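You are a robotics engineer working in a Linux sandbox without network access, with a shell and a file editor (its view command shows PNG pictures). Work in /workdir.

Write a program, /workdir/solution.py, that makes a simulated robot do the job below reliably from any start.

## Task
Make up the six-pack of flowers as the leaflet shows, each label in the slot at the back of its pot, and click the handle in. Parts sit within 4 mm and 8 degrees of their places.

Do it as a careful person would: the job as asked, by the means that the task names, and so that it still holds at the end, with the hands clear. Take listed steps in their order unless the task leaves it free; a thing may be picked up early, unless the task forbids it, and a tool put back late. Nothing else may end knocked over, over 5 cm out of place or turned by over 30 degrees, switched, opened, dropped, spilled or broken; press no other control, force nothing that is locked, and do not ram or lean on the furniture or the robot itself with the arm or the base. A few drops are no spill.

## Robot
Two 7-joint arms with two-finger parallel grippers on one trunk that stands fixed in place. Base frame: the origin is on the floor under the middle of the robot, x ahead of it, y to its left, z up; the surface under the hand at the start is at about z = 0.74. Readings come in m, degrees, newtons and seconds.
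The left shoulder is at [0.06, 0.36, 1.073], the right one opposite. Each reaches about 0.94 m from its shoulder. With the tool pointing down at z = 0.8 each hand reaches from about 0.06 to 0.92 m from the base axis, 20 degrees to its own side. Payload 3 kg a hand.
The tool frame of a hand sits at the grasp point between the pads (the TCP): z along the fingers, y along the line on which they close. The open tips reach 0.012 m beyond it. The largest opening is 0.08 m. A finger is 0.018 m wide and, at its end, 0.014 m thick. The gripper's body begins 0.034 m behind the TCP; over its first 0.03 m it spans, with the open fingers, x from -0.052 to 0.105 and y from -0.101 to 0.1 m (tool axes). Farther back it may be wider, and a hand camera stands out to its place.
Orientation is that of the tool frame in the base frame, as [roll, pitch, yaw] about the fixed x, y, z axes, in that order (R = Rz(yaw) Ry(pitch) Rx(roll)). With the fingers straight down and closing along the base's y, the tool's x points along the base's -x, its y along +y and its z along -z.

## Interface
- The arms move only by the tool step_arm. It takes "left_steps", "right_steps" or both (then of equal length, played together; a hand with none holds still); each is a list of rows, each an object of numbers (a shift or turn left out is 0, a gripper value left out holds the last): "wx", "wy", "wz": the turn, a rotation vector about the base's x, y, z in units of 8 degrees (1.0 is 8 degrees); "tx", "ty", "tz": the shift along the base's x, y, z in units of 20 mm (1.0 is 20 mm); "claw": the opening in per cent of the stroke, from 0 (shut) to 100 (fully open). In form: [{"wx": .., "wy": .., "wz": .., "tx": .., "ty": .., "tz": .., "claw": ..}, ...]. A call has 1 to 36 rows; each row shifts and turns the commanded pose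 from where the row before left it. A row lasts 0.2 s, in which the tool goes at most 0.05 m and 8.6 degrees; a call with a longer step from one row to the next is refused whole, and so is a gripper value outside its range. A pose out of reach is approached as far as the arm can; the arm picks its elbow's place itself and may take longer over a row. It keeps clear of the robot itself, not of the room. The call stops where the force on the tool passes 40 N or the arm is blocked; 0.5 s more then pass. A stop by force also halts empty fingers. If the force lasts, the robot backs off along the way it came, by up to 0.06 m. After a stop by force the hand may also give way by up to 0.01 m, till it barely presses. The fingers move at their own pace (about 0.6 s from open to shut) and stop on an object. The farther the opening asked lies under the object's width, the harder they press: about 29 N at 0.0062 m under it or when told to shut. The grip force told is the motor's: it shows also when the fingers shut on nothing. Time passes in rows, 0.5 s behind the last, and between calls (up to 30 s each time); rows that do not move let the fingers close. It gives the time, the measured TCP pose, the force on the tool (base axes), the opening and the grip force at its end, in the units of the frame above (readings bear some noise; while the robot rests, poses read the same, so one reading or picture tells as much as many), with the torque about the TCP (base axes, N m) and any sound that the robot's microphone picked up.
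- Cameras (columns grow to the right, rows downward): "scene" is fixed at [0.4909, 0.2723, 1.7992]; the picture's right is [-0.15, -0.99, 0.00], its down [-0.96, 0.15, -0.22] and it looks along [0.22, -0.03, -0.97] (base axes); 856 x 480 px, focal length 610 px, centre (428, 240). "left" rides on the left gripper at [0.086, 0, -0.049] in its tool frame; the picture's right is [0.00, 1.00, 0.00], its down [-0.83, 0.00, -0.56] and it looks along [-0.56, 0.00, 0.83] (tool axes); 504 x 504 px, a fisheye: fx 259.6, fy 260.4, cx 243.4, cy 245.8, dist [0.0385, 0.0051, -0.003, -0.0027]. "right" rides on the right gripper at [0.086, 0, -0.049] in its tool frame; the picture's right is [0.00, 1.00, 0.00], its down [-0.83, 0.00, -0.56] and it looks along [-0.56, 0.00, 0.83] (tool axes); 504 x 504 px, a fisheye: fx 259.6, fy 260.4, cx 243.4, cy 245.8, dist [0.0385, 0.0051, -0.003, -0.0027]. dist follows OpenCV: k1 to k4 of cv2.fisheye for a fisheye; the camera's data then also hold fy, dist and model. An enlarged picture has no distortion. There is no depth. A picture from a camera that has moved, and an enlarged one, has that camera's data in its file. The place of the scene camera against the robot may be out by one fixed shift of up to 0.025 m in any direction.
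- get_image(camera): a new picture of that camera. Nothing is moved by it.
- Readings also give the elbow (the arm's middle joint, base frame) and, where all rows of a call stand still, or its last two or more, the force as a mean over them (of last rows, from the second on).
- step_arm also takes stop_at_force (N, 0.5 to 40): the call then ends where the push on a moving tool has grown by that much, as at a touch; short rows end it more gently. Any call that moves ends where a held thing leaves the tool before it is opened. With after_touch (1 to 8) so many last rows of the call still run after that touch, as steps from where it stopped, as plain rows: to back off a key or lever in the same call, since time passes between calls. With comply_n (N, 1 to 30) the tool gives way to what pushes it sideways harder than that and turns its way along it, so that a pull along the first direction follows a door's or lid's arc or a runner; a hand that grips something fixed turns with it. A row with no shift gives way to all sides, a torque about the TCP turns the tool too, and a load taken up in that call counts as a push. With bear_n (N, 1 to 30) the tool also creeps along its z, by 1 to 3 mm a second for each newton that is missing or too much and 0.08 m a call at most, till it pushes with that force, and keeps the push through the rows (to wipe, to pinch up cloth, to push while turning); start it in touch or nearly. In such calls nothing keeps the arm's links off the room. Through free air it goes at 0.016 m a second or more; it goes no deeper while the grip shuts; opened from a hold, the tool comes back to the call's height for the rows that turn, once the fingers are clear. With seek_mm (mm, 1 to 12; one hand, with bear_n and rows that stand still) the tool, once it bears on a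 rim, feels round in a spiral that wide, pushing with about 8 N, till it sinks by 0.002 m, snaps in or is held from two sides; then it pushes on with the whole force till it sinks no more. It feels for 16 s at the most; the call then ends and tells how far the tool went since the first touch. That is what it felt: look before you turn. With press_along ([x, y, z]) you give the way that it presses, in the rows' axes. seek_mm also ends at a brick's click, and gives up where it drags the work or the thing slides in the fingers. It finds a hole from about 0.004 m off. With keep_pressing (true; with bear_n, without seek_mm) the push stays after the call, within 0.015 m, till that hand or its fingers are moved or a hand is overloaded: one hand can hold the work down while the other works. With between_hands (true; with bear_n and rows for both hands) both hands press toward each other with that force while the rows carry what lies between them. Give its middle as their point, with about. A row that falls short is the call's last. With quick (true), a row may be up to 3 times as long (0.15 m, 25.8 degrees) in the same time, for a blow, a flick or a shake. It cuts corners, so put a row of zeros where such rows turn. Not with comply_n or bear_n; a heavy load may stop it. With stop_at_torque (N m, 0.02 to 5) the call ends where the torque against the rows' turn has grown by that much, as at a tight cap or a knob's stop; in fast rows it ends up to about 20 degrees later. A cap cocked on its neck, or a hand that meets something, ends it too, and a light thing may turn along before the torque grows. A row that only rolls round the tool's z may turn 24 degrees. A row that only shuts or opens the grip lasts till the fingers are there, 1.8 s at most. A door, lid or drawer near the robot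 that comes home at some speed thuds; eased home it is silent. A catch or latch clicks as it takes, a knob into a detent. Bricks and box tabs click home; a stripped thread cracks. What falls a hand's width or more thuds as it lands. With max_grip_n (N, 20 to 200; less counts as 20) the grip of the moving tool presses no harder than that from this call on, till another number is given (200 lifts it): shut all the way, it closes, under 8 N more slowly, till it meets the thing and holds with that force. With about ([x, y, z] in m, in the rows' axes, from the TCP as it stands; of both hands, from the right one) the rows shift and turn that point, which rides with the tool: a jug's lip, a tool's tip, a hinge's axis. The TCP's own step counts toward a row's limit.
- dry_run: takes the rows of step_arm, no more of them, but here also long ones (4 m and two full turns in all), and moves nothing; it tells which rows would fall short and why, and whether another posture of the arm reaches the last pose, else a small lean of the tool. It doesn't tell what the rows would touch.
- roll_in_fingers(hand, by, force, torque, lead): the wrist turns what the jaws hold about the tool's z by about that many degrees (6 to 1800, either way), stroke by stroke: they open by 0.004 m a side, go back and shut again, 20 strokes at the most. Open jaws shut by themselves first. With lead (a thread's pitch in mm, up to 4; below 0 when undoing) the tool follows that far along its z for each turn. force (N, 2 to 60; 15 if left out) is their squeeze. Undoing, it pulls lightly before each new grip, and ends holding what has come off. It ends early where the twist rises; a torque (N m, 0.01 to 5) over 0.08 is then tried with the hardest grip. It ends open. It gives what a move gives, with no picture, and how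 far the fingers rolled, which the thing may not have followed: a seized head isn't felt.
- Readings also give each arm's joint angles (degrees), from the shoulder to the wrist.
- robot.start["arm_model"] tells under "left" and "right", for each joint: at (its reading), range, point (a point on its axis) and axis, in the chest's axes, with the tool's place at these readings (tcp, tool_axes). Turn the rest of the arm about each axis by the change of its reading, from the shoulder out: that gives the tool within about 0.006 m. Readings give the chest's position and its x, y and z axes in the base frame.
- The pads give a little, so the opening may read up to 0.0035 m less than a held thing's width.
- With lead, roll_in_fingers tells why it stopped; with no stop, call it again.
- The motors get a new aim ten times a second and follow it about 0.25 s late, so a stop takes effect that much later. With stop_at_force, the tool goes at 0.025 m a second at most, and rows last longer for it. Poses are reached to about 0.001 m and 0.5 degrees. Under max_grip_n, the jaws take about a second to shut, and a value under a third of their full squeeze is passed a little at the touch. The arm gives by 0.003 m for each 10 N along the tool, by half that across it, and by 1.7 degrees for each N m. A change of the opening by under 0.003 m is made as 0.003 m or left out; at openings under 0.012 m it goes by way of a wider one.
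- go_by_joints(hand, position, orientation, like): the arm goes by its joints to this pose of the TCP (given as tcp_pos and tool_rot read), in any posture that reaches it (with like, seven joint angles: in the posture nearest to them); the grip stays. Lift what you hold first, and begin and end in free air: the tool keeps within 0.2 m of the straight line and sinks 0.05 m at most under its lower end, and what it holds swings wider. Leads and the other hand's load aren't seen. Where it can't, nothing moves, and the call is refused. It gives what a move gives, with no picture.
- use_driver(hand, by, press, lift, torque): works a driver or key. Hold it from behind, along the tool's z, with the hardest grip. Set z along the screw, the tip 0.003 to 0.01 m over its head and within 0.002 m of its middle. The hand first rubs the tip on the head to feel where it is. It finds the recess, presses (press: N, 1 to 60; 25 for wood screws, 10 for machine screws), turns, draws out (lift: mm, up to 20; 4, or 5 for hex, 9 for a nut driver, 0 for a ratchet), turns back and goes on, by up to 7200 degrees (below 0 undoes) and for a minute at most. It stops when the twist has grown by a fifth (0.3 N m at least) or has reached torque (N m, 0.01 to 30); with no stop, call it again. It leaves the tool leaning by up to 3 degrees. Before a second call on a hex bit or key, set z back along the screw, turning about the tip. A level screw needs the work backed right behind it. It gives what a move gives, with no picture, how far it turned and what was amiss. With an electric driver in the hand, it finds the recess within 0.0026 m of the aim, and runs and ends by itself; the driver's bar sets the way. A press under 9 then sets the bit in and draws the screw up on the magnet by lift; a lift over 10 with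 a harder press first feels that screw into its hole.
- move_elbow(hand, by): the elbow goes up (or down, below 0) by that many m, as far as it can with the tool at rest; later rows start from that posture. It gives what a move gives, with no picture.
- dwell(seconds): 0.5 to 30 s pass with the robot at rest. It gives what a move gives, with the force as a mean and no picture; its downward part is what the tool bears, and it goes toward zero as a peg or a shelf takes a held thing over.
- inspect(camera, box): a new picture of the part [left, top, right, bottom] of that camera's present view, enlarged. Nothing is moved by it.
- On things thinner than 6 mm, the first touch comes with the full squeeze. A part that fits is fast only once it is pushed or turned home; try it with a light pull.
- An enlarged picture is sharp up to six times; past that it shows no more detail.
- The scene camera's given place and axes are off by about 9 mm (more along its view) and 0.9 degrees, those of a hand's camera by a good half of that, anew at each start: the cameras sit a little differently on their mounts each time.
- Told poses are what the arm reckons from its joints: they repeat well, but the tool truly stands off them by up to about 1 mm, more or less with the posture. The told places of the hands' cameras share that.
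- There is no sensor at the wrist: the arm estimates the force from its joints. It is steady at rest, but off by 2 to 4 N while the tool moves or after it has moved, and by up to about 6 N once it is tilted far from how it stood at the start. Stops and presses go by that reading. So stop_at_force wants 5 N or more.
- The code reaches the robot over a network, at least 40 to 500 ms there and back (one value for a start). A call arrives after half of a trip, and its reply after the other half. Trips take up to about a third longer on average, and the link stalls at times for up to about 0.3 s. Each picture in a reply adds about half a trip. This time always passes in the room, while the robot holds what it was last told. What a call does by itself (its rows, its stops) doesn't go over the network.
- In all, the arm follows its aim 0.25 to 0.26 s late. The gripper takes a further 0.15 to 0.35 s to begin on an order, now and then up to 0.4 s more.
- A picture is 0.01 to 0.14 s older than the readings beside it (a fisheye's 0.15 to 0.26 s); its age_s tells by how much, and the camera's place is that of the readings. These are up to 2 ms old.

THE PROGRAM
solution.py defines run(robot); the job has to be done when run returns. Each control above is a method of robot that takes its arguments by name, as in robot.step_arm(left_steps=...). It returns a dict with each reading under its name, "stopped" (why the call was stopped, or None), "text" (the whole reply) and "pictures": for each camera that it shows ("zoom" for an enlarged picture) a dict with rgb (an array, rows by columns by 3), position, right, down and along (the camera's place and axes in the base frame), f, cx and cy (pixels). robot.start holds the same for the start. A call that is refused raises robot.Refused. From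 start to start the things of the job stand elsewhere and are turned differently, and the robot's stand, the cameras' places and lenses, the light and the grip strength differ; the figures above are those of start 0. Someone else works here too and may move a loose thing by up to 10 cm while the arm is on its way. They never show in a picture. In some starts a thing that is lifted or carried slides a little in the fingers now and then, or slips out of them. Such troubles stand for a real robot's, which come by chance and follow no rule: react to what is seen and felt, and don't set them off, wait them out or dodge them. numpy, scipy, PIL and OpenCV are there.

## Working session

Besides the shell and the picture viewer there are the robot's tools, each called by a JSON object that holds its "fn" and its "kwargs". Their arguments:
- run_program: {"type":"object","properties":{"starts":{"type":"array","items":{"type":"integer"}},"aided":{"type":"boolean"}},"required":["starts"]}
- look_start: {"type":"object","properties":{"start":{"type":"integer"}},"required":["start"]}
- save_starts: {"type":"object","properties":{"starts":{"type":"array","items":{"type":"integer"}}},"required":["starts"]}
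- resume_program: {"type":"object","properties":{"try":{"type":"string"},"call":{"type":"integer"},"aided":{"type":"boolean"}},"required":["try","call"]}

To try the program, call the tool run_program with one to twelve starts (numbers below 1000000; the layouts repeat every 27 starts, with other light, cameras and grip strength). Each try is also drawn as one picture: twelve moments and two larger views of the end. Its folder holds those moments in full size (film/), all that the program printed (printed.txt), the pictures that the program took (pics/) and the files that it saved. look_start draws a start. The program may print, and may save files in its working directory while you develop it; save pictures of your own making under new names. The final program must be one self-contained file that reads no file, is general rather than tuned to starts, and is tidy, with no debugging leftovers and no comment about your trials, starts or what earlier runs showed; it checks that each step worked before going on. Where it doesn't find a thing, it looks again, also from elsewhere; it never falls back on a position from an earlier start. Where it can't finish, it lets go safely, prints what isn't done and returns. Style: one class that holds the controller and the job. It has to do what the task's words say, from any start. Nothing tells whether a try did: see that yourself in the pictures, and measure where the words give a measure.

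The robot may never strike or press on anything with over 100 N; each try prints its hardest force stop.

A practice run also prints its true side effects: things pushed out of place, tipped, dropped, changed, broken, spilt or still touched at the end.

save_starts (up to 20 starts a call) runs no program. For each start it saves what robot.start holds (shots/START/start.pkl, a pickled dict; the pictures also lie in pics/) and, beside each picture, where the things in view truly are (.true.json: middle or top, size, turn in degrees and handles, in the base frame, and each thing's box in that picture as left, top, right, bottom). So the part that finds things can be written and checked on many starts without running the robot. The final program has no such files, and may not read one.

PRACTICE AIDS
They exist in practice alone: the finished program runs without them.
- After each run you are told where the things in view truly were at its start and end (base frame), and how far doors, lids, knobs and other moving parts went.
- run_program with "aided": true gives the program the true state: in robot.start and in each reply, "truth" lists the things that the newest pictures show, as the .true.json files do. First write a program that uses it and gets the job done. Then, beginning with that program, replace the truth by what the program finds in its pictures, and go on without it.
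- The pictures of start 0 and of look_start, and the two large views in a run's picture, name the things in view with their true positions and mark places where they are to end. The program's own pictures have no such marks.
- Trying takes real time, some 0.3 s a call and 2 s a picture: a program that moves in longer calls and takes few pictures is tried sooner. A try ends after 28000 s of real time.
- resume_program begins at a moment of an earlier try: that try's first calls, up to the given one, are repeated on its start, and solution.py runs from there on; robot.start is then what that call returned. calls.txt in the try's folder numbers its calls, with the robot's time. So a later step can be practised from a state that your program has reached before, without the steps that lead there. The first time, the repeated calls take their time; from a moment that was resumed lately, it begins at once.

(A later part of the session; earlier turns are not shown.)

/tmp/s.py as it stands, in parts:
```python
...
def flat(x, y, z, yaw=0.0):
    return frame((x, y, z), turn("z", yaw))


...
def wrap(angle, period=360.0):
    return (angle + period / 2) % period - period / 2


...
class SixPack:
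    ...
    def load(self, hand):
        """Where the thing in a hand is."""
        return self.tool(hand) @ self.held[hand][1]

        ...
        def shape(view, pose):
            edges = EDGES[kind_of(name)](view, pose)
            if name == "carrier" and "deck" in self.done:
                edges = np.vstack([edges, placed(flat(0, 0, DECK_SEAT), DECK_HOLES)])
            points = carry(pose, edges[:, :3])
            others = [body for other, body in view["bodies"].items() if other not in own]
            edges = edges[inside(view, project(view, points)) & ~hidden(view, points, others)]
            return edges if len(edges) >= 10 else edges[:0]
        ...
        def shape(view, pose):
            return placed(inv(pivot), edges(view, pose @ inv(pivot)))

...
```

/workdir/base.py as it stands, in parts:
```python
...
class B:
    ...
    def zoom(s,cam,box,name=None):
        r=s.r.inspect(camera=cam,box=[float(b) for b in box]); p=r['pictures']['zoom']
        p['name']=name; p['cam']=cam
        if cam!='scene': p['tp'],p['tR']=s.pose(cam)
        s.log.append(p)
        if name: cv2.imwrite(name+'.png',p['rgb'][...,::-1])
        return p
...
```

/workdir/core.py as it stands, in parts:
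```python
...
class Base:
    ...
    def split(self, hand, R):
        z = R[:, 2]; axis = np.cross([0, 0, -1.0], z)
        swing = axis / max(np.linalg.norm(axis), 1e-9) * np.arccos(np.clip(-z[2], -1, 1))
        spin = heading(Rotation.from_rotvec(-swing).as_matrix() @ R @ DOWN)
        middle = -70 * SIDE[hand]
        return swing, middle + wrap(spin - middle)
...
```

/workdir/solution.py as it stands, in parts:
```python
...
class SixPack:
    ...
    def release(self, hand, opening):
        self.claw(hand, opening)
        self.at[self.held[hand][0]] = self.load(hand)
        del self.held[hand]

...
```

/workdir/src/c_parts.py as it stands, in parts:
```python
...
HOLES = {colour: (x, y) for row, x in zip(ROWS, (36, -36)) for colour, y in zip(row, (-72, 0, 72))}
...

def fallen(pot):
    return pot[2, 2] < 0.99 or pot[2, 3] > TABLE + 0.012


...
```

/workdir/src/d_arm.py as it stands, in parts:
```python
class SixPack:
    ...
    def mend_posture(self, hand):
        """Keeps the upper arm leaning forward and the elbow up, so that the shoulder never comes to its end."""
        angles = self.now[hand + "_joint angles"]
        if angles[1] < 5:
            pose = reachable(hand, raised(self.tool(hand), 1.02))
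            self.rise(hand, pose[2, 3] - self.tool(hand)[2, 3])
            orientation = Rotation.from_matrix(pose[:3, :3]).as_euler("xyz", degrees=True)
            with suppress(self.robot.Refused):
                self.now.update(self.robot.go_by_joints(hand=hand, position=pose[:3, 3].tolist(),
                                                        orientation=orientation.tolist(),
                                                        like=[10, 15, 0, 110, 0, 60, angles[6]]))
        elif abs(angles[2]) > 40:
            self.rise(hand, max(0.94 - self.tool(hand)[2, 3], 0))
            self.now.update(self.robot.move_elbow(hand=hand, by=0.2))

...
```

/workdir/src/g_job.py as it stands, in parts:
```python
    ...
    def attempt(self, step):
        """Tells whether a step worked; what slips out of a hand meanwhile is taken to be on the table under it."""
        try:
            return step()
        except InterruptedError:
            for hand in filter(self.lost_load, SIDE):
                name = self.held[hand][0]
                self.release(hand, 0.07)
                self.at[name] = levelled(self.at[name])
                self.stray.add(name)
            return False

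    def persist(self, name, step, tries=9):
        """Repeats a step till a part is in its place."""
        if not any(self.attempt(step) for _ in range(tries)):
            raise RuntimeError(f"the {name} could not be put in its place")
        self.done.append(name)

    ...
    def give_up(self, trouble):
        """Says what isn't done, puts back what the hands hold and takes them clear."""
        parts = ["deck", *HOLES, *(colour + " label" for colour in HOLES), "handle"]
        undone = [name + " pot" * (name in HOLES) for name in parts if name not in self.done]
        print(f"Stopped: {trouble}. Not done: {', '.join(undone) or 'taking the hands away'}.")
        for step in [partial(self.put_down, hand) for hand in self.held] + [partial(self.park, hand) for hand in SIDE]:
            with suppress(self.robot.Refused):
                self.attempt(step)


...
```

```bash
cd /workdir && python3 - <<'E'
import glob,cv2,json,numpy as np
def fitim(f,w=280,h=280):
    im=cv2.imread(f); s=min(w/im.shape[1],h/im.shape[0]); im=cv2.resize(im,None,fx=s,fy=s,interpolation=cv2.INTER_AREA)[::-1,::-1]; o=np.zeros((h,w,3),np.uint8); o[:im.shape[0],:im.shape[1]]=im; cv2.putText(o,f.split('start')[-1],(5,20),0,0.5,(0,255,255),2); return o
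rows=[]
for run in ('208','214'):
    ims=[]
    for f in sorted(glob.glob(f'/workdir/runs/055_start{run}/pics/*zoom.json')):
        j=json.load(open(f))
        if abs(j['along'][0]-0.56)<0.03 and abs(j['along'][1])<0.03 and j['f']>700 and j['position'][2]<1.0: ims.append(fitim(f[:-4]+'png')); print(f[-28:],j['position'])
    rows.append(np.hstack((ims+[ims[0]*0]*6)[:6]))
cv2.imwrite('/workdir/v/b.png',np.vstack(rows))
E
```

```text
_start208/pics/299_zoom.json [0.6418, 0.0745, 0.8972]
_start208/pics/318_zoom.json [0.6441, 0.0064, 0.8972]
_start208/pics/363_zoom.json [0.6649, 0.0658, 0.896]
_start208/pics/381_zoom.json [0.6265, -0.0038, 0.8968]
_start208/pics/444_zoom.json [0.5654, 0.1659, 0.9845]
_start214/pics/226_zoom.json [0.7195, 0.2077, 0.9838]
_start214/pics/244_zoom.json [0.5778, -0.0077, 0.9109]
_start214/pics/263_zoom.json [0.5787, -0.0071, 0.9115]
_start214/pics/282_zoom.json [0.5817, -0.0067, 0.9107]
_start214/pics/301_zoom.json [0.5866, -0.0045, 0.8971]
_start214/pics/322_zoom.json [0.6458, -0.0397, 0.8961]
_start214/pics/343_zoom.json [0.6642, -0.0489, 0.8968]
```

View /workdir/v/b.png

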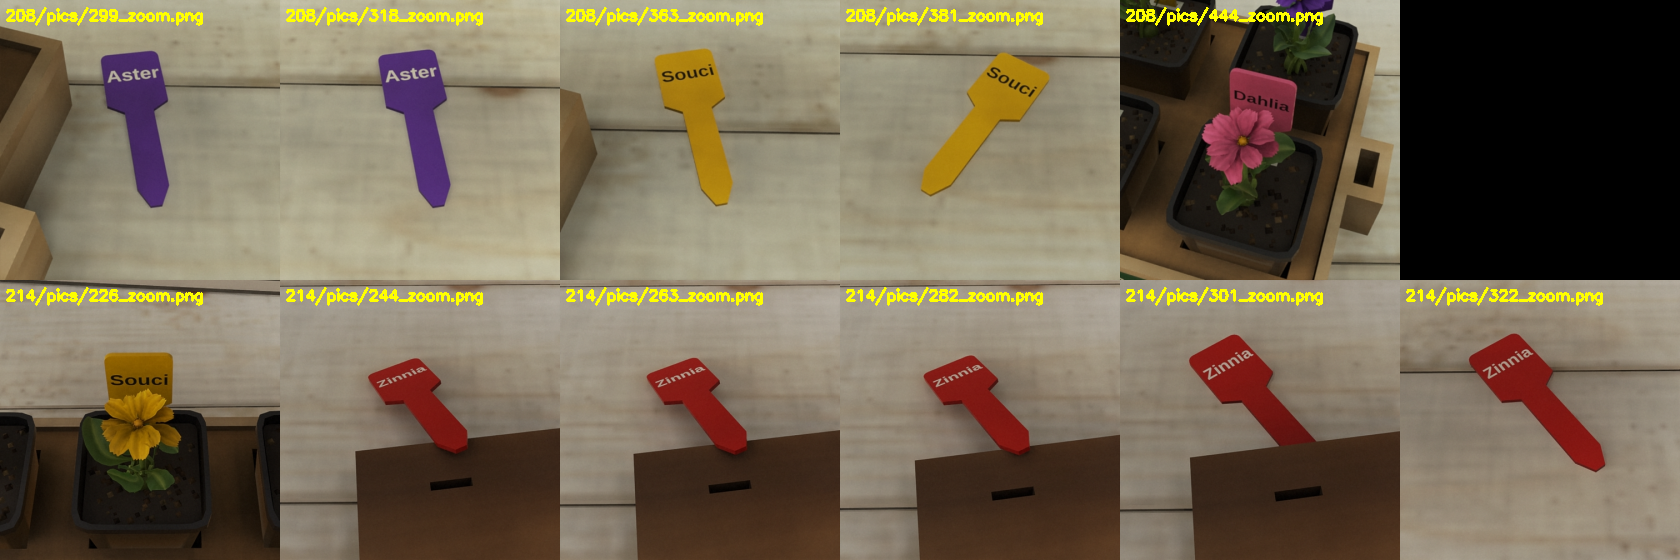

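```bash
cd /workdir && cp solution.py solution_ok_055.txt && python3 - <<'E'
p='src/g_job.py'; s=open(p).read()
s=s.replace("def persist(self, name, step, tries=9):","def persist(self, name, step, tries=16):")
s=s.replace("""                name = self.held[hand][0]
                self.release(hand, 0.07)
""","""                name = self.held[hand][0]
                print(f"The {called(name)} has slipped out of the {hand} hand.")
                self.release(hand, 0.07)
""")
s=s.replace("""undone = [name + " pot" * (name in HOLES) for name in parts if name not in self.done]""","""undone = [called(name) for name in parts if name not in self.done]""")
open(p,'w').write(s)
p='src/c_parts.py'; s=open(p).read()
s=s.replace("""def fallen(pot):""","""def called(name):
    return name + " pot" if name in HOLES else name


def fallen(pot):""")
open(p,'w').write(s)
E
python3 lint.py; cat src/*.py > solution.py && python3 -c "import solution" && awk 'length>120' solution.py | wc -l && md5sum solution.py
```

```text
unused ['run'] []
no method set()
1892 lines; triple blanks 0
0
aab5c1f0864769409ae6310a23b8ad00  solution.py
```

{"fn": "run_program", "kwargs": {"starts": [270,271,272,273,274,275,276,277,278,279,280,281], "aided": false}}

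```text
start 270: the program ran to its end; ended at 817 s after 310 calls; force stops 0; side effects: none; picture: runs/056_start270/film.png
truly, at the start (base frame, m): plant carrier middle [0.752, 0.229, 0.758], turned -102.0 degrees; pot deck middle [0.644, 0.507, 0.758], turned -98.0 degrees; red flower middle [0.888, -0.053, 0.768], turned -82.0 degrees; red label middle [0.623, -0.035, 0.78], turned -89.0 degrees; yellow flower middle [0.748, -0.205, 0.768], turned -131.0 degrees; yellow label middle [0.674, -0.089, 0.78], turned -89.0 degrees; purple flower middle [0.734, 0.041, 0.768], turned -96.0 degrees; purple label middle [0.672, 0.021, 0.78], turned -89.0 degrees; white flower middle [0.811, -0.073, 0.768], turned -88.0 degrees; white label middle [0.626, -0.09, 0.78], turned -89.0 degrees; orange flower middle [0.738, -0.099, 0.768], turned -90.0 degrees; orange label middle [0.624, 0.02, 0.78], turned -89.0 degrees; pink flower middle [0.837, 0.029, 0.768], turned -100.0 degrees; pink label middle [0.673, -0.034, 0.78], turned -89.0 degrees; carrier handle middle [0.825, 0.535, 0.819], turned -78.0 degrees; orange flower leaves middle [0.734, -0.1, 0.821], turned to -0.0 degrees (shut 0.0, open 75.0)
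truly, at the end (base frame, m): plant carrier middle [0.752, 0.229, 0.758], turned -102.0 degrees; pot deck middle [0.752, 0.228, 0.771], turned -102.0 degrees; red flower middle [0.801, 0.292, 0.773], turned -102.0 degrees; red label middle [0.817, 0.288, 0.809], turned -102.0 degrees; yellow flower middle [0.788, 0.22, 0.773], turned -102.0 degrees; yellow label middle [0.803, 0.217, 0.809], turned -102.0 degrees; purple flower middle [0.772, 0.15, 0.773], turned -102.0 degrees; purple label middle [0.787, 0.146, 0.809], turned -102.0 degrees; white flower middle [0.731, 0.307, 0.773], turned -102.0 degrees; white label middle [0.746, 0.304, 0.809], turned -102.0 degrees; orange flower middle [0.717, 0.236, 0.773], turned -102.0 degrees; orange label middle [0.732, 0.233, 0.809], turned -102.0 degrees; pink flower middle [0.701, 0.166, 0.773], turned -102.0 degrees; pink label middle [0.718, 0.161, 0.809], turned -102.0 degrees; carrier handle middle [0.752, 0.229, 0.82], turned -102.0 degrees; deck rest middle [0.644, 0.507, 0.748], turned -98.0 degrees
truly, parts that move: orange flower leaves turns from 0 (shut) to 75 (open) degrees: -0 at the start, -0 to -0 on the way, -0 at the end; purple flower leaves turns from 0 (shut) to 75 (open) degrees: -0 at the start, -0 to -0 on the way, -0 at the end; yellow flower leaves turns from 0 (shut) to 75 (open) degrees: 0 at the start, 0 to 0 on the way, 0 at the end; white flower leaves turns from 0 (shut) to 75 (open) degrees: -0 at the start, -0 to -0 on the way, -0 at the end; pink flower leaves turns from 0 (shut) to 75 (open) degrees: -0 at the start, -0.2 to 0.2 on the way, -0 at the end; red flower leaves turns from 0 (shut) to 75 (open) degrees: 0 at the start, 0 to 0 on the way, 0 at the end

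start 271: the program ran to its end; ended at 614 s after 286 calls; force stops 0; side effects: none; picture: runs/056_start271/film.png
truly, at the start (base frame, m): plant carrier middle [0.706, 0.217, 0.758], turned -82.0 degrees; pot deck middle [0.708, 0.502, 0.758], turned -102.0 degrees; red flower middle [0.901, -0.079, 0.768], turned -114.0 degrees; red label middle [0.576, -0.051, 0.78], turned -86.0 degrees; yellow flower middle [0.661, -0.204, 0.768], turned -113.0 degrees; yellow label middle [0.631, -0.102, 0.78], turned -86.0 degrees; purple flower middle [0.707, 0.017, 0.768], turned -76.0 degrees; purple label middle [0.623, 0.008, 0.78], turned -86.0 degrees; white flower middle [0.752, -0.173, 0.768], turned -95.0 degrees; white label middle [0.583, -0.105, 0.78], turned -86.0 degrees; orange flower middle [0.751, -0.092, 0.768], turned -90.0 degrees; orange label middle [0.575, 0.005, 0.78], turned -86.0 degrees; pink flower middle [0.886, 0.022, 0.768], turned -121.0 degrees; pink label middle [0.627, -0.047, 0.78], turned -86.0 degrees; carrier handle middle [0.891, 0.516, 0.819], turned -88.0 degrees; yellow flower leaves middle [0.658, -0.202, 0.822], turned to 0.0 degrees (shut 0.0, open 75.0)
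truly, at the end (base frame, m): plant carrier middle [0.707, 0.217, 0.758], turned -82.0 degrees; pot deck middle [0.707, 0.217, 0.771], turned -82.0 degrees; red flower middle [0.732, 0.293, 0.773], turned -82.0 degrees; red label middle [0.749, 0.296, 0.809], turned -82.0 degrees; yellow flower middle [0.743, 0.221, 0.773], turned -82.0 degrees; yellow label middle [0.761, 0.222, 0.809], turned -82.0 degrees; purple flower middle [0.753, 0.151, 0.773], turned -82.0 degrees; purple label middle [0.77, 0.154, 0.809], turned -82.0 degrees; white flower middle [0.661, 0.282, 0.773], turned -83.0 degrees; white label middle [0.677, 0.284, 0.809], turned -82.0 degrees; orange flower middle [0.672, 0.211, 0.773], turned -82.0 degrees; orange label middle [0.689, 0.213, 0.809], turned -82.0 degrees; pink flower middle [0.681, 0.141, 0.773], turned -82.0 degrees; pink label middle [0.699, 0.143, 0.809], turned -82.0 degrees; carrier handle middle [0.707, 0.217, 0.82], turned -82.0 degrees; deck rest middle [0.708, 0.502, 0.748], turned -102.0 degrees
truly, parts that move: yellow flower leaves turns from 0 (shut) to 75 (open) degrees: 0 at the start, 0 to 0 on the way, 0 at the end; purple flower leaves turns from 0 (shut) to 75 (open) degrees: -0 at the start, -0 to -0 on the way, -0 at the end; pink flower leaves turns from 0 (shut) to 75 (open) degrees: -0 at the start, -0.1 to 0.1 on the way, -0 at the end; red flower leaves turns from 0 (shut) to 75 (open) degrees: 0 at the start, 0 to 0 on the way, 0 at the end; orange flower leaves turns from 0 (shut) to 75 (open) degrees: -0 at the start, -0 to -0 on the way, -0 at the end; white flower leaves turns from 0 (shut) to 75 (open) degrees: -0 at the start, -0 to -0 on the way, -0 at the end

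start 272: the program ran to its end; ended at 695 s after 298 calls; force stops 0; side effects: none; picture: runs/056_start272/film.png
truly, at the start (base frame, m): plant carrier middle [0.746, 0.202, 0.758], turned -88.0 degrees; pot deck middle [0.727, 0.504, 0.758], turned -96.0 degrees; red flower middle [0.859, -0.079, 0.768], turned -92.0 degrees; red label middle [0.611, -0.034, 0.78], turned -86.0 degrees; yellow flower middle [0.735, -0.18, 0.768], turned -106.0 degrees; yellow label middle [0.666, -0.085, 0.78], turned -86.0 degrees; purple flower middle [0.764, 0.005, 0.768], turned -73.0 degrees; purple label middle [0.658, 0.024, 0.78], turned -86.0 degrees; white flower middle [0.826, -0.167, 0.768], turned -114.0 degrees; white label middle [0.618, -0.089, 0.78], turned -86.0 degrees; orange flower middle [0.757, -0.073, 0.768], turned -96.0 degrees; orange label middle [0.61, 0.021, 0.78], turned -86.0 degrees; pink flower middle [0.879, -0.002, 0.768], turned -94.0 degrees; pink label middle [0.662, -0.031, 0.78], turned -86.0 degrees; carrier handle middle [0.877, 0.459, 0.819], turned -88.0 degrees; yellow flower leaves middle [0.733, -0.178, 0.822], turned to 0.0 degrees (shut 0.0, open 75.0)
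truly, at the end (base frame, m): plant carrier middle [0.746, 0.202, 0.758], turned -88.0 degrees; pot deck middle [0.746, 0.202, 0.771], turned -88.0 degrees; red flower middle [0.78, 0.276, 0.773], turned -88.0 degrees; red label middle [0.795, 0.277, 0.809], turned -88.0 degrees; yellow flower middle [0.783, 0.204, 0.773], turned -87.0 degrees; yellow label middle [0.798, 0.205, 0.809], turned -88.0 degrees; purple flower middle [0.786, 0.132, 0.773], turned -88.0 degrees; purple label middle [0.801, 0.132, 0.809], turned -88.0 degrees; white flower middle [0.708, 0.273, 0.773], turned -88.0 degrees; white label middle [0.723, 0.275, 0.809], turned -88.0 degrees; orange flower middle [0.709, 0.2, 0.773], turned -88.0 degrees; orange label middle [0.725, 0.201, 0.809], turned -88.0 degrees; pink flower middle [0.712, 0.13, 0.773], turned -87.0 degrees; pink label middle [0.73, 0.13, 0.809], turned -90.0 degrees; carrier handle middle [0.746, 0.202, 0.82], turned -88.0 degrees; deck rest middle [0.727, 0.503, 0.748], turned -96.0 degrees
truly, parts that move: yellow flower leaves turns from 0 (shut) to 75 (open) degrees: 0 at the start, 0 to 0 on the way, 0 at the end; orange flower leaves turns from 0 (shut) to 75 (open) degrees: -0 at the start, -0 to -0 on the way, -0 at the end; purple flower leaves turns from 0 (shut) to 75 (open) degrees: -0 at the start, -0 to -0 on the way, -0 at the end; white flower leaves turns from 0 (shut) to 75 (open) degrees: 0 at the start, 0 to 0 on the way, -0 at the end; red flower leaves turns from 0 (shut) to 75 (open) degrees: 0 at the start, 0 to 0 on the way, 0 at the end; pink flower leaves turns from 0 (shut) to 75 (open) degrees: -0 at the start, -0.1 to 0.5 on the way, -0 at the end
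The deck has slipped out of the left hand.

start 273: the program ran to its end; ended at 655 s after 305 calls; force stops 0; side effects: none; picture: runs/056_start273/film.png
truly, at the start (base frame, m): plant carrier middle [0.788, 0.207, 0.758], turned -89.0 degrees; pot deck middle [0.646, 0.51, 0.758], turned -83.0 degrees; red flower middle [0.824, -0.059, 0.768], turned -98.0 degrees; red label middle [0.623, -0.052, 0.78], turned -81.0 degrees; yellow flower middle [0.696, -0.209, 0.768], turned -114.0 degrees; yellow label middle [0.681, -0.099, 0.78], turned -81.0 degrees; purple flower middle [0.745, 0.025, 0.768], turned -89.0 degrees; purple label middle [0.665, 0.01, 0.78], turned -81.0 degrees; white flower middle [0.839, -0.184, 0.768], turned -102.0 degrees; white label middle [0.634, -0.106, 0.78], turned -81.0 degrees; orange flower middle [0.747, -0.065, 0.768], turned -100.0 degrees; orange label middle [0.617, 0.002, 0.78], turned -81.0 degrees; pink flower middle [0.846, 0.021, 0.768], turned -114.0 degrees; pink label middle [0.673, -0.045, 0.78], turned -81.0 degrees; carrier handle middle [0.855, 0.504, 0.819], turned -65.0 degrees; yellow flower leaves middle [0.693, -0.206, 0.822], turned to 0.0 degrees (shut 0.0, open 75.0)
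truly, at the end (base frame, m): plant carrier middle [0.788, 0.207, 0.758], turned -89.0 degrees; pot deck middle [0.788, 0.207, 0.771], turned -89.0 degrees; red flower middle [0.823, 0.28, 0.773], turned -89.0 degrees; red label middle [0.84, 0.28, 0.809], turned -89.0 degrees; yellow flower middle [0.824, 0.208, 0.773], turned -89.0 degrees; yellow label middle [0.841, 0.208, 0.809], turned -89.0 degrees; purple flower middle [0.824, 0.136, 0.773], turned -89.0 degrees; purple label middle [0.84, 0.137, 0.809], turned -89.0 degrees; white flower middle [0.751, 0.279, 0.773], turned -89.0 degrees; white label middle [0.768, 0.279, 0.809], turned -89.0 degrees; orange flower middle [0.752, 0.207, 0.773], turned -89.0 degrees; orange label middle [0.769, 0.207, 0.809], turned -89.0 degrees; pink flower middle [0.752, 0.135, 0.773], turned -89.0 degrees; pink label middle [0.769, 0.136, 0.809], turned -91.0 degrees; carrier handle middle [0.788, 0.207, 0.82], turned -89.0 degrees; deck rest middle [0.646, 0.51, 0.748], turned -83.0 degrees
truly, parts that move: yellow flower leaves turns from 0 (shut) to 75 (open) degrees: 0 at the start, 0 to 0 on the way, 0 at the end; purple flower leaves turns from 0 (shut) to 75 (open) degrees: -0 at the start, -0 to -0 on the way, -0 at the end; pink flower leaves turns from 0 (shut) to 75 (open) degrees: -0 at the start, -0.3 to -0 on the way, -0 at the end; orange flower leaves turns from 0 (shut) to 75 (open) degrees: -0 at the start, -0 to -0 on the way, -0 at the end; red flower leaves turns from 0 (shut) to 75 (open) degrees: 0 at the start, 0 to 0 on the way, 0 at the end; white flower leaves turns from 0 (shut) to 75 (open) degrees: -0 at the start, -0 to -0 on the way, -0 at the end

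start 274: the program ran to its end; ended at 919 s after 334 calls; force stops 0; side effects: none; picture: runs/056_start274/film.png
truly, at the start (base frame, m): plant carrier middle [0.791, 0.197, 0.758], turned -94.0 degrees; pot deck middle [0.628, 0.484, 0.758], turned -87.0 degrees; red flower middle [0.834, -0.065, 0.768], turned -76.0 degrees; red label middle [0.594, -0.011, 0.78], turned -90.0 degrees; yellow flower middle [0.746, -0.191, 0.768], turned -102.0 degrees; yellow label middle [0.644, -0.066, 0.78], turned -90.0 degrees; purple flower middle [0.737, 0.008, 0.768], turned -92.0 degrees; purple label middle [0.644, 0.044, 0.78], turned -90.0 degrees; white flower middle [0.873, -0.139, 0.768], turned -89.0 degrees; white label middle [0.596, -0.066, 0.78], turned -90.0 degrees; orange flower middle [0.742, -0.087, 0.768], turned -86.0 degrees; orange label middle [0.596, 0.044, 0.78], turned -90.0 degrees; pink flower middle [0.843, 0.014, 0.768], turned -83.0 degrees; pink label middle [0.644, -0.011, 0.78], turned -90.0 degrees; carrier handle middle [0.829, 0.498, 0.819], turned -79.0 degrees; yellow flower leaves middle [0.743, -0.189, 0.822], turned to 0.0 degrees (shut 0.0, open 75.0)
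truly, at the end (base frame, m): plant carrier middle [0.791, 0.196, 0.758], turned -94.0 degrees; pot deck middle [0.791, 0.197, 0.771], turned -94.0 degrees; red flower middle [0.832, 0.266, 0.773], turned -94.0 degrees; red label middle [0.85, 0.265, 0.809], turned -94.0 degrees; yellow flower middle [0.827, 0.195, 0.773], turned -93.0 degrees; yellow label middle [0.844, 0.193, 0.809], turned 87.0 degrees; purple flower middle [0.822, 0.122, 0.773], turned -94.0 degrees; purple label middle [0.838, 0.121, 0.809], turned -94.0 degrees; white flower middle [0.759, 0.271, 0.773], turned -94.0 degrees; white label middle [0.775, 0.27, 0.809], turned -94.0 degrees; orange flower middle [0.755, 0.199, 0.773], turned -94.0 degrees; orange label middle [0.773, 0.198, 0.809], turned -94.0 degrees; pink flower middle [0.751, 0.128, 0.773], turned -94.0 degrees; pink label middle [0.768, 0.127, 0.809], turned -92.0 degrees; carrier handle middle [0.791, 0.196, 0.82], turned -94.0 degrees; deck rest middle [0.628, 0.484, 0.748], turned -87.0 degrees
truly, parts that move: yellow flower leaves turns from 0 (shut) to 75 (open) degrees: 0 at the start, 0 to 0 on the way, 0 at the end; purple flower leaves turns from 0 (shut) to 75 (open) degrees: -0 at the start, -0 to -0 on the way, -0 at the end; pink flower leaves turns from 0 (shut) to 75 (open) degrees: -0 at the start, -0 to 1.9 on the way, -0 at the end; orange flower leaves turns from 0 (shut) to 75 (open) degrees: -0 at the start, -0 to -0 on the way, -0 at the end; red flower leaves turns from 0 (shut) to 75 (open) degrees: 0 at the start, 0 to 0 on the way, 0 at the end; white flower leaves turns from 0 (shut) to 75 (open) degrees: -0 at the start, -0 to -0 on the way, -0 at the end
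The yellow label has slipped out of the left hand.

start 275: the program ran to its end; ended at 692 s after 314 calls; force stops 0; side effects: none; picture: runs/056_start275/film.png
truly, at the start (base frame, m): plant carrier middle [0.758, 0.188, 0.758], turned -90.0 degrees; pot deck middle [0.687, 0.534, 0.758], turned -114.0 degrees; red flower middle [0.898, -0.043, 0.768], turned -66.0 degrees; red label middle [0.582, 0.008, 0.78], turned -89.0 degrees; yellow flower middle [0.747, -0.192, 0.768], turned -112.0 degrees; yellow label middle [0.633, -0.046, 0.78], turned -89.0 degrees; purple flower middle [0.713, 0.012, 0.768], turned -76.0 degrees; purple label middle [0.632, 0.064, 0.78], turned -89.0 degrees; white flower middle [0.849, -0.208, 0.768], turned -100.0 degrees; white label middle [0.585, -0.047, 0.78], turned -89.0 degrees; orange flower middle [0.753, -0.103, 0.768], turned -116.0 degrees; orange label middle [0.584, 0.063, 0.78], turned -89.0 degrees; pink flower middle [0.906, 0.148, 0.768], turned -126.0 degrees; pink label middle [0.632, 0.009, 0.78], turned -89.0 degrees; carrier handle middle [0.9, 0.498, 0.819], turned -95.0 degrees; purple flower leaves middle [0.709, 0.011, 0.821], turned to -0.0 degrees (shut 0.0, open 75.0)
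truly, at the end (base frame, m): plant carrier middle [0.758, 0.187, 0.758], turned -90.0 degrees; pot deck middle [0.757, 0.187, 0.771], turned -90.0 degrees; red flower middle [0.794, 0.259, 0.773], turned -91.0 degrees; red label middle [0.809, 0.259, 0.809], turned -91.0 degrees; yellow flower middle [0.794, 0.187, 0.773], turned -91.0 degrees; yellow label middle [0.81, 0.186, 0.809], turned -91.0 degrees; purple flower middle [0.793, 0.115, 0.773], turned -90.0 degrees; purple label middle [0.811, 0.114, 0.809], turned -90.0 degrees; white flower middle [0.723, 0.259, 0.773], turned -91.0 degrees; white label middle [0.739, 0.258, 0.809], turned -90.0 degrees; orange flower middle [0.721, 0.187, 0.773], turned -91.0 degrees; orange label middle [0.738, 0.188, 0.809], turned -91.0 degrees; pink flower middle [0.721, 0.116, 0.773], turned -90.0 degrees; pink label middle [0.738, 0.116, 0.809], turned -94.0 degrees; carrier handle middle [0.758, 0.187, 0.82], turned -90.0 degrees; deck rest middle [0.687, 0.534, 0.748], turned -114.0 degrees
truly, parts that move: purple flower leaves turns from 0 (shut) to 75 (open) degrees: -0 at the start, -0 to -0 on the way, -0 at the end; pink flower leaves turns from 0 (shut) to 75 (open) degrees: -0 at the start, -0.1 to 0.9 on the way, -0 at the end; orange flower leaves turns from 0 (shut) to 75 (open) degrees: -0 at the start, -0 to -0 on the way, -0 at the end; yellow flower leaves turns from 0 (shut) to 75 (open) degrees: 0 at the start, 0 to 0 on the way, 0 at the end; red flower leaves turns from 0 (shut) to 75 (open) degrees: 0 at the start, 0 to 0 on the way, 0 at the end; white flower leaves turns from 0 (shut) to 75 (open) degrees: -0 at the start, -0 to -0 on the way, -0 at the end

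start 276: the program ran to its end; ended at 726 s after 286 calls; force stops 0; side effects: none; picture: runs/056_start276/film.png
truly, at the start (base frame, m): plant carrier middle [0.749, 0.238, 0.758], turned -99.0 degrees; pot deck middle [0.662, 0.547, 0.758], turned -93.0 degrees; red flower middle [0.834, -0.045, 0.768], turned -79.0 degrees; red label middle [0.594, -0.108, 0.78], turned -78.0 degrees; yellow flower middle [0.758, -0.181, 0.768], turned -72.0 degrees; yellow label middle [0.655, -0.151, 0.78], turned -78.0 degrees; purple flower middle [0.67, 0.04, 0.768], turned -58.0 degrees; purple label middle [0.632, -0.044, 0.78], turned -78.0 degrees; white flower middle [0.896, -0.166, 0.768], turned -120.0 degrees; white label middle [0.608, -0.161, 0.78], turned -78.0 degrees; orange flower middle [0.754, -0.089, 0.768], turned -69.0 degrees; orange label middle [0.585, -0.054, 0.78], turned -78.0 degrees; pink flower middle [0.831, 0.034, 0.768], turned -83.0 degrees; pink label middle [0.643, -0.097, 0.78], turned -78.0 degrees; carrier handle middle [0.821, 0.55, 0.819], turned -88.0 degrees; yellow flower leaves middle [0.754, -0.181, 0.822], turned to 0.0 degrees (shut 0.0, open 75.0)
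truly, at the end (base frame, m): plant carrier middle [0.749, 0.238, 0.758], turned -99.0 degrees; pot deck middle [0.748, 0.238, 0.771], turned -99.0 degrees; red flower middle [0.795, 0.302, 0.773], turned -99.0 degrees; red label middle [0.81, 0.3, 0.809], turned -99.0 degrees; yellow flower middle [0.784, 0.232, 0.773], turned -99.0 degrees; yellow label middle [0.799, 0.23, 0.809], turned -99.0 degrees; purple flower middle [0.773, 0.16, 0.773], turned -99.0 degrees; purple label middle [0.79, 0.157, 0.809], turned -99.0 degrees; white flower middle [0.724, 0.314, 0.773], turned -99.0 degrees; white label middle [0.741, 0.311, 0.809], turned -99.0 degrees; orange flower middle [0.713, 0.244, 0.773], turned -99.0 degrees; orange label middle [0.728, 0.241, 0.809], turned -99.0 degrees; pink flower middle [0.701, 0.172, 0.773], turned -99.0 degrees; pink label middle [0.718, 0.169, 0.809], turned -103.0 degrees; carrier handle middle [0.749, 0.238, 0.82], turned -99.0 degrees; deck rest middle [0.662, 0.547, 0.748], turned -93.0 degrees
truly, parts that move: yellow flower leaves turns from 0 (shut) to 75 (open) degrees: 0 at the start, 0 to 0 on the way, 0 at the end; purple flower leaves turns from 0 (shut) to 75 (open) degrees: -0 at the start, -0 to -0 on the way, -0 at the end; orange flower leaves turns from 0 (shut) to 75 (open) degrees: -0 at the start, -0 to -0 on the way, -0 at the end; red flower leaves turns from 0 (shut) to 75 (open) degrees: 0 at the start, 0 to 0 on the way, 0 at the end; pink flower leaves turns from 0 (shut) to 75 (open) degrees: -0 at the start, -0 to 1.4 on the way, -0 at the end; white flower leaves turns from 0 (shut) to 75 (open) degrees: -0 at the start, -0 to -0 on the way, -0 at the end

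start 277: the program ran to its end; ended at 807 s after 300 calls; force stops 0; side effects: none; picture: runs/056_start277/film.png
truly, at the start (base frame, m): plant carrier middle [0.715, 0.201, 0.758], turned -107.0 degrees; pot deck middle [0.635, 0.51, 0.758], turned -100.0 degrees; red flower middle [0.833, -0.083, 0.768], turned -101.0 degrees; red label middle [0.592, -0.089, 0.78], turned -84.0 degrees; yellow flower middle [0.735, -0.193, 0.768], turned -107.0 degrees; yellow label middle [0.649, -0.138, 0.78], turned -84.0 degrees; purple flower middle [0.758, 0.015, 0.768], turned -91.0 degrees; purple label middle [0.636, -0.029, 0.78], turned -84.0 degrees; white flower middle [0.828, -0.203, 0.768], turned -66.0 degrees; white label middle [0.601, -0.143, 0.78], turned -84.0 degrees; orange flower middle [0.751, -0.063, 0.768], turned -83.0 degrees; orange label middle [0.589, -0.034, 0.78], turned -84.0 degrees; pink flower middle [0.844, 0.004, 0.768], turned -90.0 degrees; pink label middle [0.643, -0.083, 0.78], turned -84.0 degrees; carrier handle middle [0.809, 0.51, 0.819], turned -78.0 degrees; yellow flower leaves middle [0.733, -0.191, 0.822], turned to 0.0 degrees (shut 0.0, open 75.0)
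truly, at the end (base frame, m): plant carrier middle [0.714, 0.201, 0.758], turned -107.0 degrees; pot deck middle [0.715, 0.202, 0.771], turned -108.0 degrees; red flower middle [0.77, 0.259, 0.773], turned -108.0 degrees; red label middle [0.786, 0.254, 0.809], turned -108.0 degrees; yellow flower middle [0.749, 0.19, 0.773], turned -108.0 degrees; yellow label middle [0.765, 0.185, 0.809], turned -107.0 degrees; purple flower middle [0.727, 0.122, 0.773], turned -108.0 degrees; purple label middle [0.742, 0.117, 0.809], turned -107.0 degrees; white flower middle [0.702, 0.282, 0.773], turned -107.0 degrees; white label middle [0.717, 0.277, 0.809], turned -107.0 degrees; orange flower middle [0.681, 0.212, 0.773], turned -108.0 degrees; orange label middle [0.697, 0.207, 0.809], turned -108.0 degrees; pink flower middle [0.658, 0.144, 0.773], turned -106.0 degrees; pink label middle [0.676, 0.139, 0.809], turned -106.0 degrees; carrier handle middle [0.714, 0.201, 0.82], turned -107.0 degrees; deck rest middle [0.635, 0.51, 0.748], turned -100.0 degrees
truly, parts that move: yellow flower leaves turns from 0 (shut) to 75 (open) degrees: 0 at the start, 0 to 0 on the way, 0 at the end; purple flower leaves turns from 0 (shut) to 75 (open) degrees: -0 at the start, -0 to -0 on the way, -0 at the end; orange flower leaves turns from 0 (shut) to 75 (open) degrees: -0 at the start, -0 to -0 on the way, -0 at the end; white flower leaves turns from 0 (shut) to 75 (open) degrees: -0 at the start, -0 to -0 on the way, -0 at the end; red flower leaves turns from 0 (shut) to 75 (open) degrees: 0 at the start, 0 to 0 on the way, 0 at the end; pink flower leaves turns from 0 (shut) to 75 (open) degrees: -0 at the start, -0 to 2.2 on the way, -0 at the end

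start 278: the program ran to its end; ended at 668 s after 306 calls; force stops 0; side effects: none; picture: runs/056_start278/film.png
truly, at the start (base frame, m): plant carrier middle [0.746, 0.193, 0.758], turned -87.0 degrees; pot deck middle [0.671, 0.544, 0.758], turned -105.0 degrees; red flower middle [0.907, -0.08, 0.768], turned -81.0 degrees; red label middle [0.601, -0.063, 0.78], turned -85.0 degrees; yellow flower middle [0.708, -0.206, 0.768], turned -79.0 degrees; yellow label middle [0.657, -0.113, 0.78], turned -85.0 degrees; purple flower middle [0.721, 0.015, 0.768], turned -85.0 degrees; purple label middle [0.647, -0.003, 0.78], turned -85.0 degrees; white flower middle [0.792, -0.204, 0.768], turned -75.0 degrees; white label middle [0.609, -0.117, 0.78], turned -85.0 degrees; orange flower middle [0.758, -0.072, 0.768], turned -74.0 degrees; orange label middle [0.599, -0.008, 0.78], turned -85.0 degrees; pink flower middle [0.88, 0.012, 0.768], turned -103.0 degrees; pink label middle [0.652, -0.058, 0.78], turned -85.0 degrees; carrier handle middle [0.904, 0.406, 0.819], turned -89.0 degrees; yellow flower leaves middle [0.704, -0.205, 0.822], turned to 0.0 degrees (shut 0.0, open 75.0)
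truly, at the end (base frame, m): plant carrier middle [0.747, 0.193, 0.758], turned -87.0 degrees; pot deck middle [0.746, 0.193, 0.771], turned -88.0 degrees; red flower middle [0.779, 0.266, 0.773], turned -87.0 degrees; red label middle [0.797, 0.267, 0.809], turned -87.0 degrees; yellow flower middle [0.783, 0.194, 0.773], turned -88.0 degrees; yellow label middle [0.8, 0.194, 0.809], turned -87.0 degrees; purple flower middle [0.786, 0.122, 0.773], turned -87.0 degrees; purple label middle [0.803, 0.123, 0.809], turned -87.0 degrees; white flower middle [0.708, 0.263, 0.773], turned -88.0 degrees; white label middle [0.725, 0.263, 0.809], turned -88.0 degrees; orange flower middle [0.71, 0.191, 0.773], turned -87.0 degrees; orange label middle [0.725, 0.192, 0.809], turned -87.0 degrees; pink flower middle [0.713, 0.12, 0.773], turned -88.0 degrees; pink label middle [0.731, 0.121, 0.809], turned -87.0 degrees; carrier handle middle [0.747, 0.193, 0.82], turned -87.0 degrees; deck rest middle [0.671, 0.544, 0.748], turned -105.0 degrees
truly, parts that move: yellow flower leaves turns from 0 (shut) to 75 (open) degrees: 0 at the start, 0 to 0 on the way, 0 at the end; orange flower leaves turns from 0 (shut) to 75 (open) degrees: -0 at the start, -0 to -0 on the way, -0 at the end; purple flower leaves turns from 0 (shut) to 75 (open) degrees: -0 at the start, -0 to -0 on the way, -0 at the end; pink flower leaves turns from 0 (shut) to 75 (open) degrees: -0 at the start, -0 to 0.2 on the way, -0 at the end; red flower leaves turns from 0 (shut) to 75 (open) degrees: 0 at the start, 0 to 0 on the way, 0 at the end; white flower leaves turns from 0 (shut) to 75 (open) degrees: -0 at the start, -0 to -0 on the way, -0 at the end

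start 279: the program ran to its end; ended at 951 s after 400 calls; force stops 0; side effects: none; picture: runs/056_start279/film.png
truly, at the start (base frame, m): plant carrier middle [0.779, 0.224, 0.758], turned -96.0 degrees; pot deck middle [0.667, 0.496, 0.758], turned -100.0 degrees; red flower middle [0.847, -0.079, 0.768], turned -87.0 degrees; red label middle [0.605, -0.082, 0.78], turned -108.0 degrees; yellow flower middle [0.745, -0.172, 0.768], turned -106.0 degrees; yellow label middle [0.636, -0.15, 0.78], turned -108.0 degrees; purple flower middle [0.631, 0.113, 0.768], turned -58.0 degrees; purple label middle [0.671, -0.046, 0.78], turned -108.0 degrees; white flower middle [0.885, -0.162, 0.768], turned -78.0 degrees; white label middle [0.591, -0.135, 0.78], turned -108.0 degrees; orange flower middle [0.757, -0.08, 0.768], turned -83.0 degrees; orange label middle [0.625, -0.031, 0.78], turned -108.0 degrees; pink flower middle [0.824, -0.001, 0.768], turned -86.0 degrees; pink label middle [0.654, -0.098, 0.78], turned -108.0 degrees; carrier handle middle [0.83, 0.54, 0.819], turned -82.0 degrees; purple flower leaves middle [0.627, 0.111, 0.821], turned to -0.0 degrees (shut 0.0, open 75.0)
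truly, at the end (base frame, m): plant carrier middle [0.78, 0.223, 0.758], turned -96.0 degrees; pot deck middle [0.78, 0.223, 0.771], turned -96.0 degrees; red flower middle [0.824, 0.291, 0.773], turned -96.0 degrees; red label middle [0.839, 0.289, 0.809], turned -96.0 degrees; yellow flower middle [0.815, 0.219, 0.773], turned -96.0 degrees; yellow label middle [0.83, 0.217, 0.809], turned -96.0 degrees; purple flower middle [0.807, 0.148, 0.773], turned -96.0 degrees; purple label middle [0.823, 0.147, 0.809], turned -96.0 degrees; white flower middle [0.751, 0.299, 0.773], turned -97.0 degrees; white label middle [0.767, 0.296, 0.809], turned -97.0 degrees; orange flower middle [0.743, 0.227, 0.773], turned -96.0 degrees; orange label middle [0.761, 0.226, 0.809], turned -96.0 degrees; pink flower middle [0.735, 0.155, 0.773], turned -96.0 degrees; pink label middle [0.752, 0.153, 0.809], turned -98.0 degrees; carrier handle middle [0.78, 0.223, 0.82], turned -96.0 degrees; deck rest middle [0.667, 0.496, 0.748], turned -100.0 degrees
truly, parts that move: purple flower leaves turns from 0 (shut) to 75 (open) degrees: -0 at the start, -0 to -0 on the way, -0 at the end; pink flower leaves turns from 0 (shut) to 75 (open) degrees: -0 at the start, -0 to 0.2 on the way, -0 at the end; yellow flower leaves turns from 0 (shut) to 75 (open) degrees: 0 at the start, 0 to 0.5 on the way, 0 at the end; orange flower leaves turns from 0 (shut) to 75 (open) degrees: -0 at the start, -0 to -0 on the way, -0 at the end; red flower leaves turns from 0 (shut) to 75 (open) degrees: 0 at the start, 0 to 0 on the way, 0 at the end; white flower leaves turns from 0 (shut) to 75 (open) degrees: -0 at the start, -0 to -0 on the way, -0 at the end
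The purple pot has slipped out of the left hand.
The yellow pot has slipped out of the left hand.
The yellow pot has slipped out of the left hand.
The orange pot has slipped out of the left hand.

start 280: the program ran to its end; ended at 628 s after 289 calls; force stops 0; side effects: none; picture: runs/056_start280/film.png
truly, at the start (base frame, m): plant carrier middle [0.74, 0.209, 0.758], turned -101.0 degrees; pot deck middle [0.645, 0.523, 0.758], turned -86.0 degrees; red flower middle [0.835, -0.083, 0.768], turned -74.0 degrees; red label middle [0.6, -0.074, 0.78], turned -86.0 degrees; yellow flower middle [0.721, -0.19, 0.768], turned -75.0 degrees; yellow label middle [0.654, -0.125, 0.78], turned -86.0 degrees; purple flower middle [0.748, 0.021, 0.768], turned -109.0 degrees; purple label middle [0.646, -0.016, 0.78], turned -86.0 degrees; white flower middle [0.906, -0.179, 0.768], turned -74.0 degrees; white label middle [0.607, -0.129, 0.78], turned -86.0 degrees; orange flower middle [0.728, -0.083, 0.768], turned -107.0 degrees; orange label middle [0.598, -0.019, 0.78], turned -86.0 degrees; pink flower middle [0.857, -0.003, 0.768], turned -97.0 degrees; pink label middle [0.65, -0.07, 0.78], turned -86.0 degrees; carrier handle middle [0.826, 0.514, 0.819], turned -77.0 degrees; yellow flower leaves middle [0.718, -0.189, 0.822], turned to 0.0 degrees (shut 0.0, open 75.0)
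truly, at the end (base frame, m): plant carrier middle [0.74, 0.209, 0.758], turned -101.0 degrees; pot deck middle [0.739, 0.208, 0.771], turned -101.0 degrees; red flower middle [0.789, 0.272, 0.773], turned -101.0 degrees; red label middle [0.806, 0.269, 0.809], turned -101.0 degrees; yellow flower middle [0.775, 0.201, 0.773], turned -101.0 degrees; yellow label middle [0.791, 0.197, 0.809], turned -101.0 degrees; purple flower middle [0.761, 0.131, 0.773], turned -101.0 degrees; purple label middle [0.776, 0.128, 0.809], turned -101.0 degrees; white flower middle [0.717, 0.287, 0.773], turned -101.0 degrees; white label middle [0.734, 0.283, 0.809], turned -101.0 degrees; orange flower middle [0.704, 0.214, 0.773], turned -101.0 degrees; orange label middle [0.72, 0.211, 0.809], turned -101.0 degrees; pink flower middle [0.69, 0.145, 0.773], turned -101.0 degrees; pink label middle [0.707, 0.142, 0.809], turned -98.0 degrees; carrier handle middle [0.74, 0.209, 0.82], turned -101.0 degrees; deck rest middle [0.645, 0.523, 0.748], turned -86.0 degrees
truly, parts that move: yellow flower leaves turns from 0 (shut) to 75 (open) degrees: 0 at the start, 0 to 0 on the way, 0 at the end; purple flower leaves turns from 0 (shut) to 75 (open) degrees: -0 at the start, -0 to -0 on the way, -0 at the end; red flower leaves turns from 0 (shut) to 75 (open) degrees: 0 at the start, 0 to 0 on the way, 0 at the end; pink flower leaves turns from 0 (shut) to 75 (open) degrees: -0 at the start, -0.1 to 0.1 on the way, -0 at the end; orange flower leaves turns from 0 (shut) to 75 (open) degrees: -0 at the start, -0 to -0 on the way, -0 at the end; white flower leaves turns from 0 (shut) to 75 (open) degrees: -0 at the start, -0 to -0 on the way, -0 at the end

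start 281: the program ran to its end; ended at 936 s after 320 calls; force stops 0; side effects: none; picture: runs/056_start281/film.png
truly, at the start (base frame, m): plant carrier middle [0.795, 0.219, 0.758], turned -79.0 degrees; pot deck middle [0.632, 0.532, 0.758], turned -79.0 degrees; red flower middle [0.802, -0.072, 0.768], turned -60.0 degrees; red label middle [0.588, 0.03, 0.78], turned -90.0 degrees; yellow flower middle [0.678, -0.199, 0.768], turned -109.0 degrees; yellow label middle [0.638, -0.025, 0.78], turned -90.0 degrees; purple flower middle [0.717, -0.038, 0.768], turned -103.0 degrees; purple label middle [0.638, 0.085, 0.78], turned -90.0 degrees; white flower middle [0.9, -0.196, 0.768], turned -61.0 degrees; white label middle [0.59, -0.025, 0.78], turned -90.0 degrees; orange flower middle [0.714, -0.119, 0.768], turned -88.0 degrees; orange label middle [0.59, 0.085, 0.78], turned -90.0 degrees; pink flower middle [0.84, 0.017, 0.768], turned -72.0 degrees; pink label middle [0.638, 0.03, 0.78], turned -90.0 degrees; carrier handle middle [0.845, 0.532, 0.819], turned -81.0 degrees; yellow flower leaves middle [0.675, -0.196, 0.822], turned to 0.0 degrees (shut 0.0, open 75.0)
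truly, at the end (base frame, m): plant carrier middle [0.795, 0.219, 0.758], turned -79.0 degrees; pot deck middle [0.795, 0.218, 0.771], turned -79.0 degrees; red flower middle [0.816, 0.296, 0.773], turned -79.0 degrees; red label middle [0.833, 0.299, 0.809], turned -79.0 degrees; yellow flower middle [0.83, 0.226, 0.773], turned -79.0 degrees; yellow label middle [0.845, 0.228, 0.809], turned -79.0 degrees; purple flower middle [0.844, 0.155, 0.773], turned -79.0 degrees; purple label middle [0.86, 0.158, 0.809], turned -79.0 degrees; white flower middle [0.745, 0.283, 0.773], turned -79.0 degrees; white label middle [0.762, 0.286, 0.809], turned -79.0 degrees; orange flower middle [0.76, 0.211, 0.773], turned -80.0 degrees; orange label middle [0.776, 0.214, 0.809], turned -79.0 degrees; pink flower middle [0.773, 0.141, 0.773], turned -79.0 degrees; pink label middle [0.789, 0.145, 0.809], turned -84.0 degrees; carrier handle middle [0.795, 0.219, 0.82], turned -79.0 degrees; deck rest middle [0.632, 0.532, 0.748], turned -79.0 degrees
truly, parts that move: yellow flower leaves turns from 0 (shut) to 75 (open) degrees: 0 at the start, 0 to 0 on the way, 0 at the end; orange flower leaves turns from 0 (shut) to 75 (open) degrees: -0 at the start, -0 to -0 on the way, -0 at the end; pink flower leaves turns from 0 (shut) to 75 (open) degrees: -0 at the start, -0.1 to -0 on the way, -0 at the end; purple flower leaves turns from 0 (shut) to 75 (open) degrees: -0 at the start, -0 to -0 on the way, -0 at the end; red flower leaves turns from 0 (shut) to 75 (open) degrees: 0 at the start, 0 to 0 on the way, 0 at the end; white flower leaves turns from 0 (shut) to 75 (open) degrees: -0 at the start, -0 to -0 on the way, -0 at the end
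The deck has slipped out of the left hand.
The white pot has slipped out of the right hand.
```

```bash
cd /workdir && cp solution.py solution_ok_056.txt && python3 - <<'E'
import glob,pickle,sys
sys.path.insert(0,'.')
n=0
for d in sorted(glob.glob('runs/0[345]*'))[::-1]:
    try: V=pickle.load(open(d+'/dev.pkl','rb'))['views']
    except Exception as e: continue
    out=[]; last=None
    for v in V:
        T={t['name']:t for t in v.get('truth') or []}
        if 'pink label' in T and T['pink label']['centre'][2]>0.80 and 'pink flower' in T:
            k=(T['pink label']['yaw']-T['pink flower']['yaw'],T['pink label'].get('tilt'),T['pink label']['centre'][2])
            if k!=last: out.append('%s/%s:%s'%(v['done'][-1].split()[0],''.join(h[0][:3] for h in v['held'].values()),k)); last=k
    if out and abs(last[0]) in (2,3,4,5,6):
        print(d[5:],' '.join(out[-3:])); n+=1
        if n>8: break
E
```

```text
054_start139 red/pin:(0.0, 1, 0.844) red/pin:(0.0, 1, 0.835) red/:(-2.0, 4, 0.809)
054_start138 yellow/pin:(0.0, 0, 0.842) yellow/pin:(0.0, 0, 0.834) yellow/:(-2.0, 3, 0.809)
045_start94 red/pin:(0.0, 0, 0.843) red/pin:(0.0, 0, 0.834) red/:(-3.0, 5, 0.809)
045_start93 red/pin:(0.0, 0, 0.834) red/:(-2.0, 2, 0.809) white/:(-3.0, 2, 0.809)
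045_start91 red/pin:(-1.0, 0, 0.843) red/pin:(-1.0, 0, 0.834) red/:(-5.0, 1, 0.809)
044_start81 white/:(-2.0, 2, 0.809)
043_start87 red/pin:(1.0, 0, 0.86) red/pin:(1.0, 0, 0.852) red/:(-2.0, 5, 0.809)
043_start81 red/pin:(1.0, 0, 0.836) red/pin:(1.0, 0, 0.835) red/:(-2.0, 2, 0.809)
036_start88 red/pin:(-1.0, 0, 0.843) red/pin:(-1.0, 0, 0.834) red/:(-3.0, 1, 0.809)
```

```bash
cd /workdir && cat > t52.py <<'E'
import glob,pickle,sys,numpy as np
sys.path.insert(0,'/tmp'); from s import *
R={c:[] for c in HOLES}
for d in sorted(glob.glob('runs/0[2345]*')):
    try: V=pickle.load(open(d+'/dev.pkl','rb'))['views']
    except Exception as e: continue
    V=[v for v in V if v.get('truth') and 'white label' in v['done'] and len(v['done'])==13]
    if not V: continue
    T={}
    for v in V: T.update({t['name']:t for t in v['truth']})
    if 'plant carrier' not in T: continue
    P=lambda n: flat(*T[n]['centre'],T[n]['yaw']+90)
    for c in HOLES:
        if c+' label' in T and c+' flower' in T:
            L=P(c+' label'); a=(inv(P('plant carrier'))@L)[:2,3]*1000-HOLES[c]-(16.2,0); b=(inv(P(c+' flower'))@L)[:2,3]*1000-(16.2,0)
            R[c].append([*a,*b,wrap(T[c+' label']['yaw']-T['plant carrier']['yaw'],180),T[c+' label'].get('tilt') or 0])
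np.set_printoptions(precision=1,suppress=True)
for c,r in R.items():
    r=np.array(r); print(c,len(r),'mean',r.mean(0),'max carrier %.1f pot %.1f angle %.1f'%(norm(r[:,:2],axis=1).max(),norm(r[:,2:4],axis=1).max(),norm(r[:,4:],axis=1).max()), np.sort(norm(r[:,4:],axis=1))[-5:])
E
python3 t52.py
```

```text
purple 39 mean [-0.2 -0.3 -0.1 -0.2  0.1  1.4] max carrier 2.8 pot 1.9 angle 4.1 [3.  3.  3.  3.2 4.1]
yellow 39 mean [ 0.2 -0.3  0.1 -0.1 -0.1  1.6] max carrier 2.7 pot 1.9 angle 5.0 [3.2 3.2 3.2 4.1 5. ]
red 39 mean [ 0.1 -0.3  0.  -0.1 -0.1  1.5] max carrier 3.1 pot 2.0 angle 5.0 [3.2 4.  4.1 4.1 5. ]
pink 39 mean [ 0.7  0.8  1.4  0.2 -1.5  3.2] max carrier 2.8 pot 2.8 angle 6.0 [5.1 5.1 5.4 5.8 6. ]
orange 39 mean [ 0.4 -0.4  0.2 -0.1 -0.1  1.5] max carrier 2.7 pot 2.3 angle 5.0 [3. 4. 4. 4. 5.]
white 39 mean [ 0.1 -0.1  0.2  0.1 -0.3  1.7] max carrier 2.7 pot 2.1 angle 5.1 [3.  4.  5.  5.1 5.1]
```

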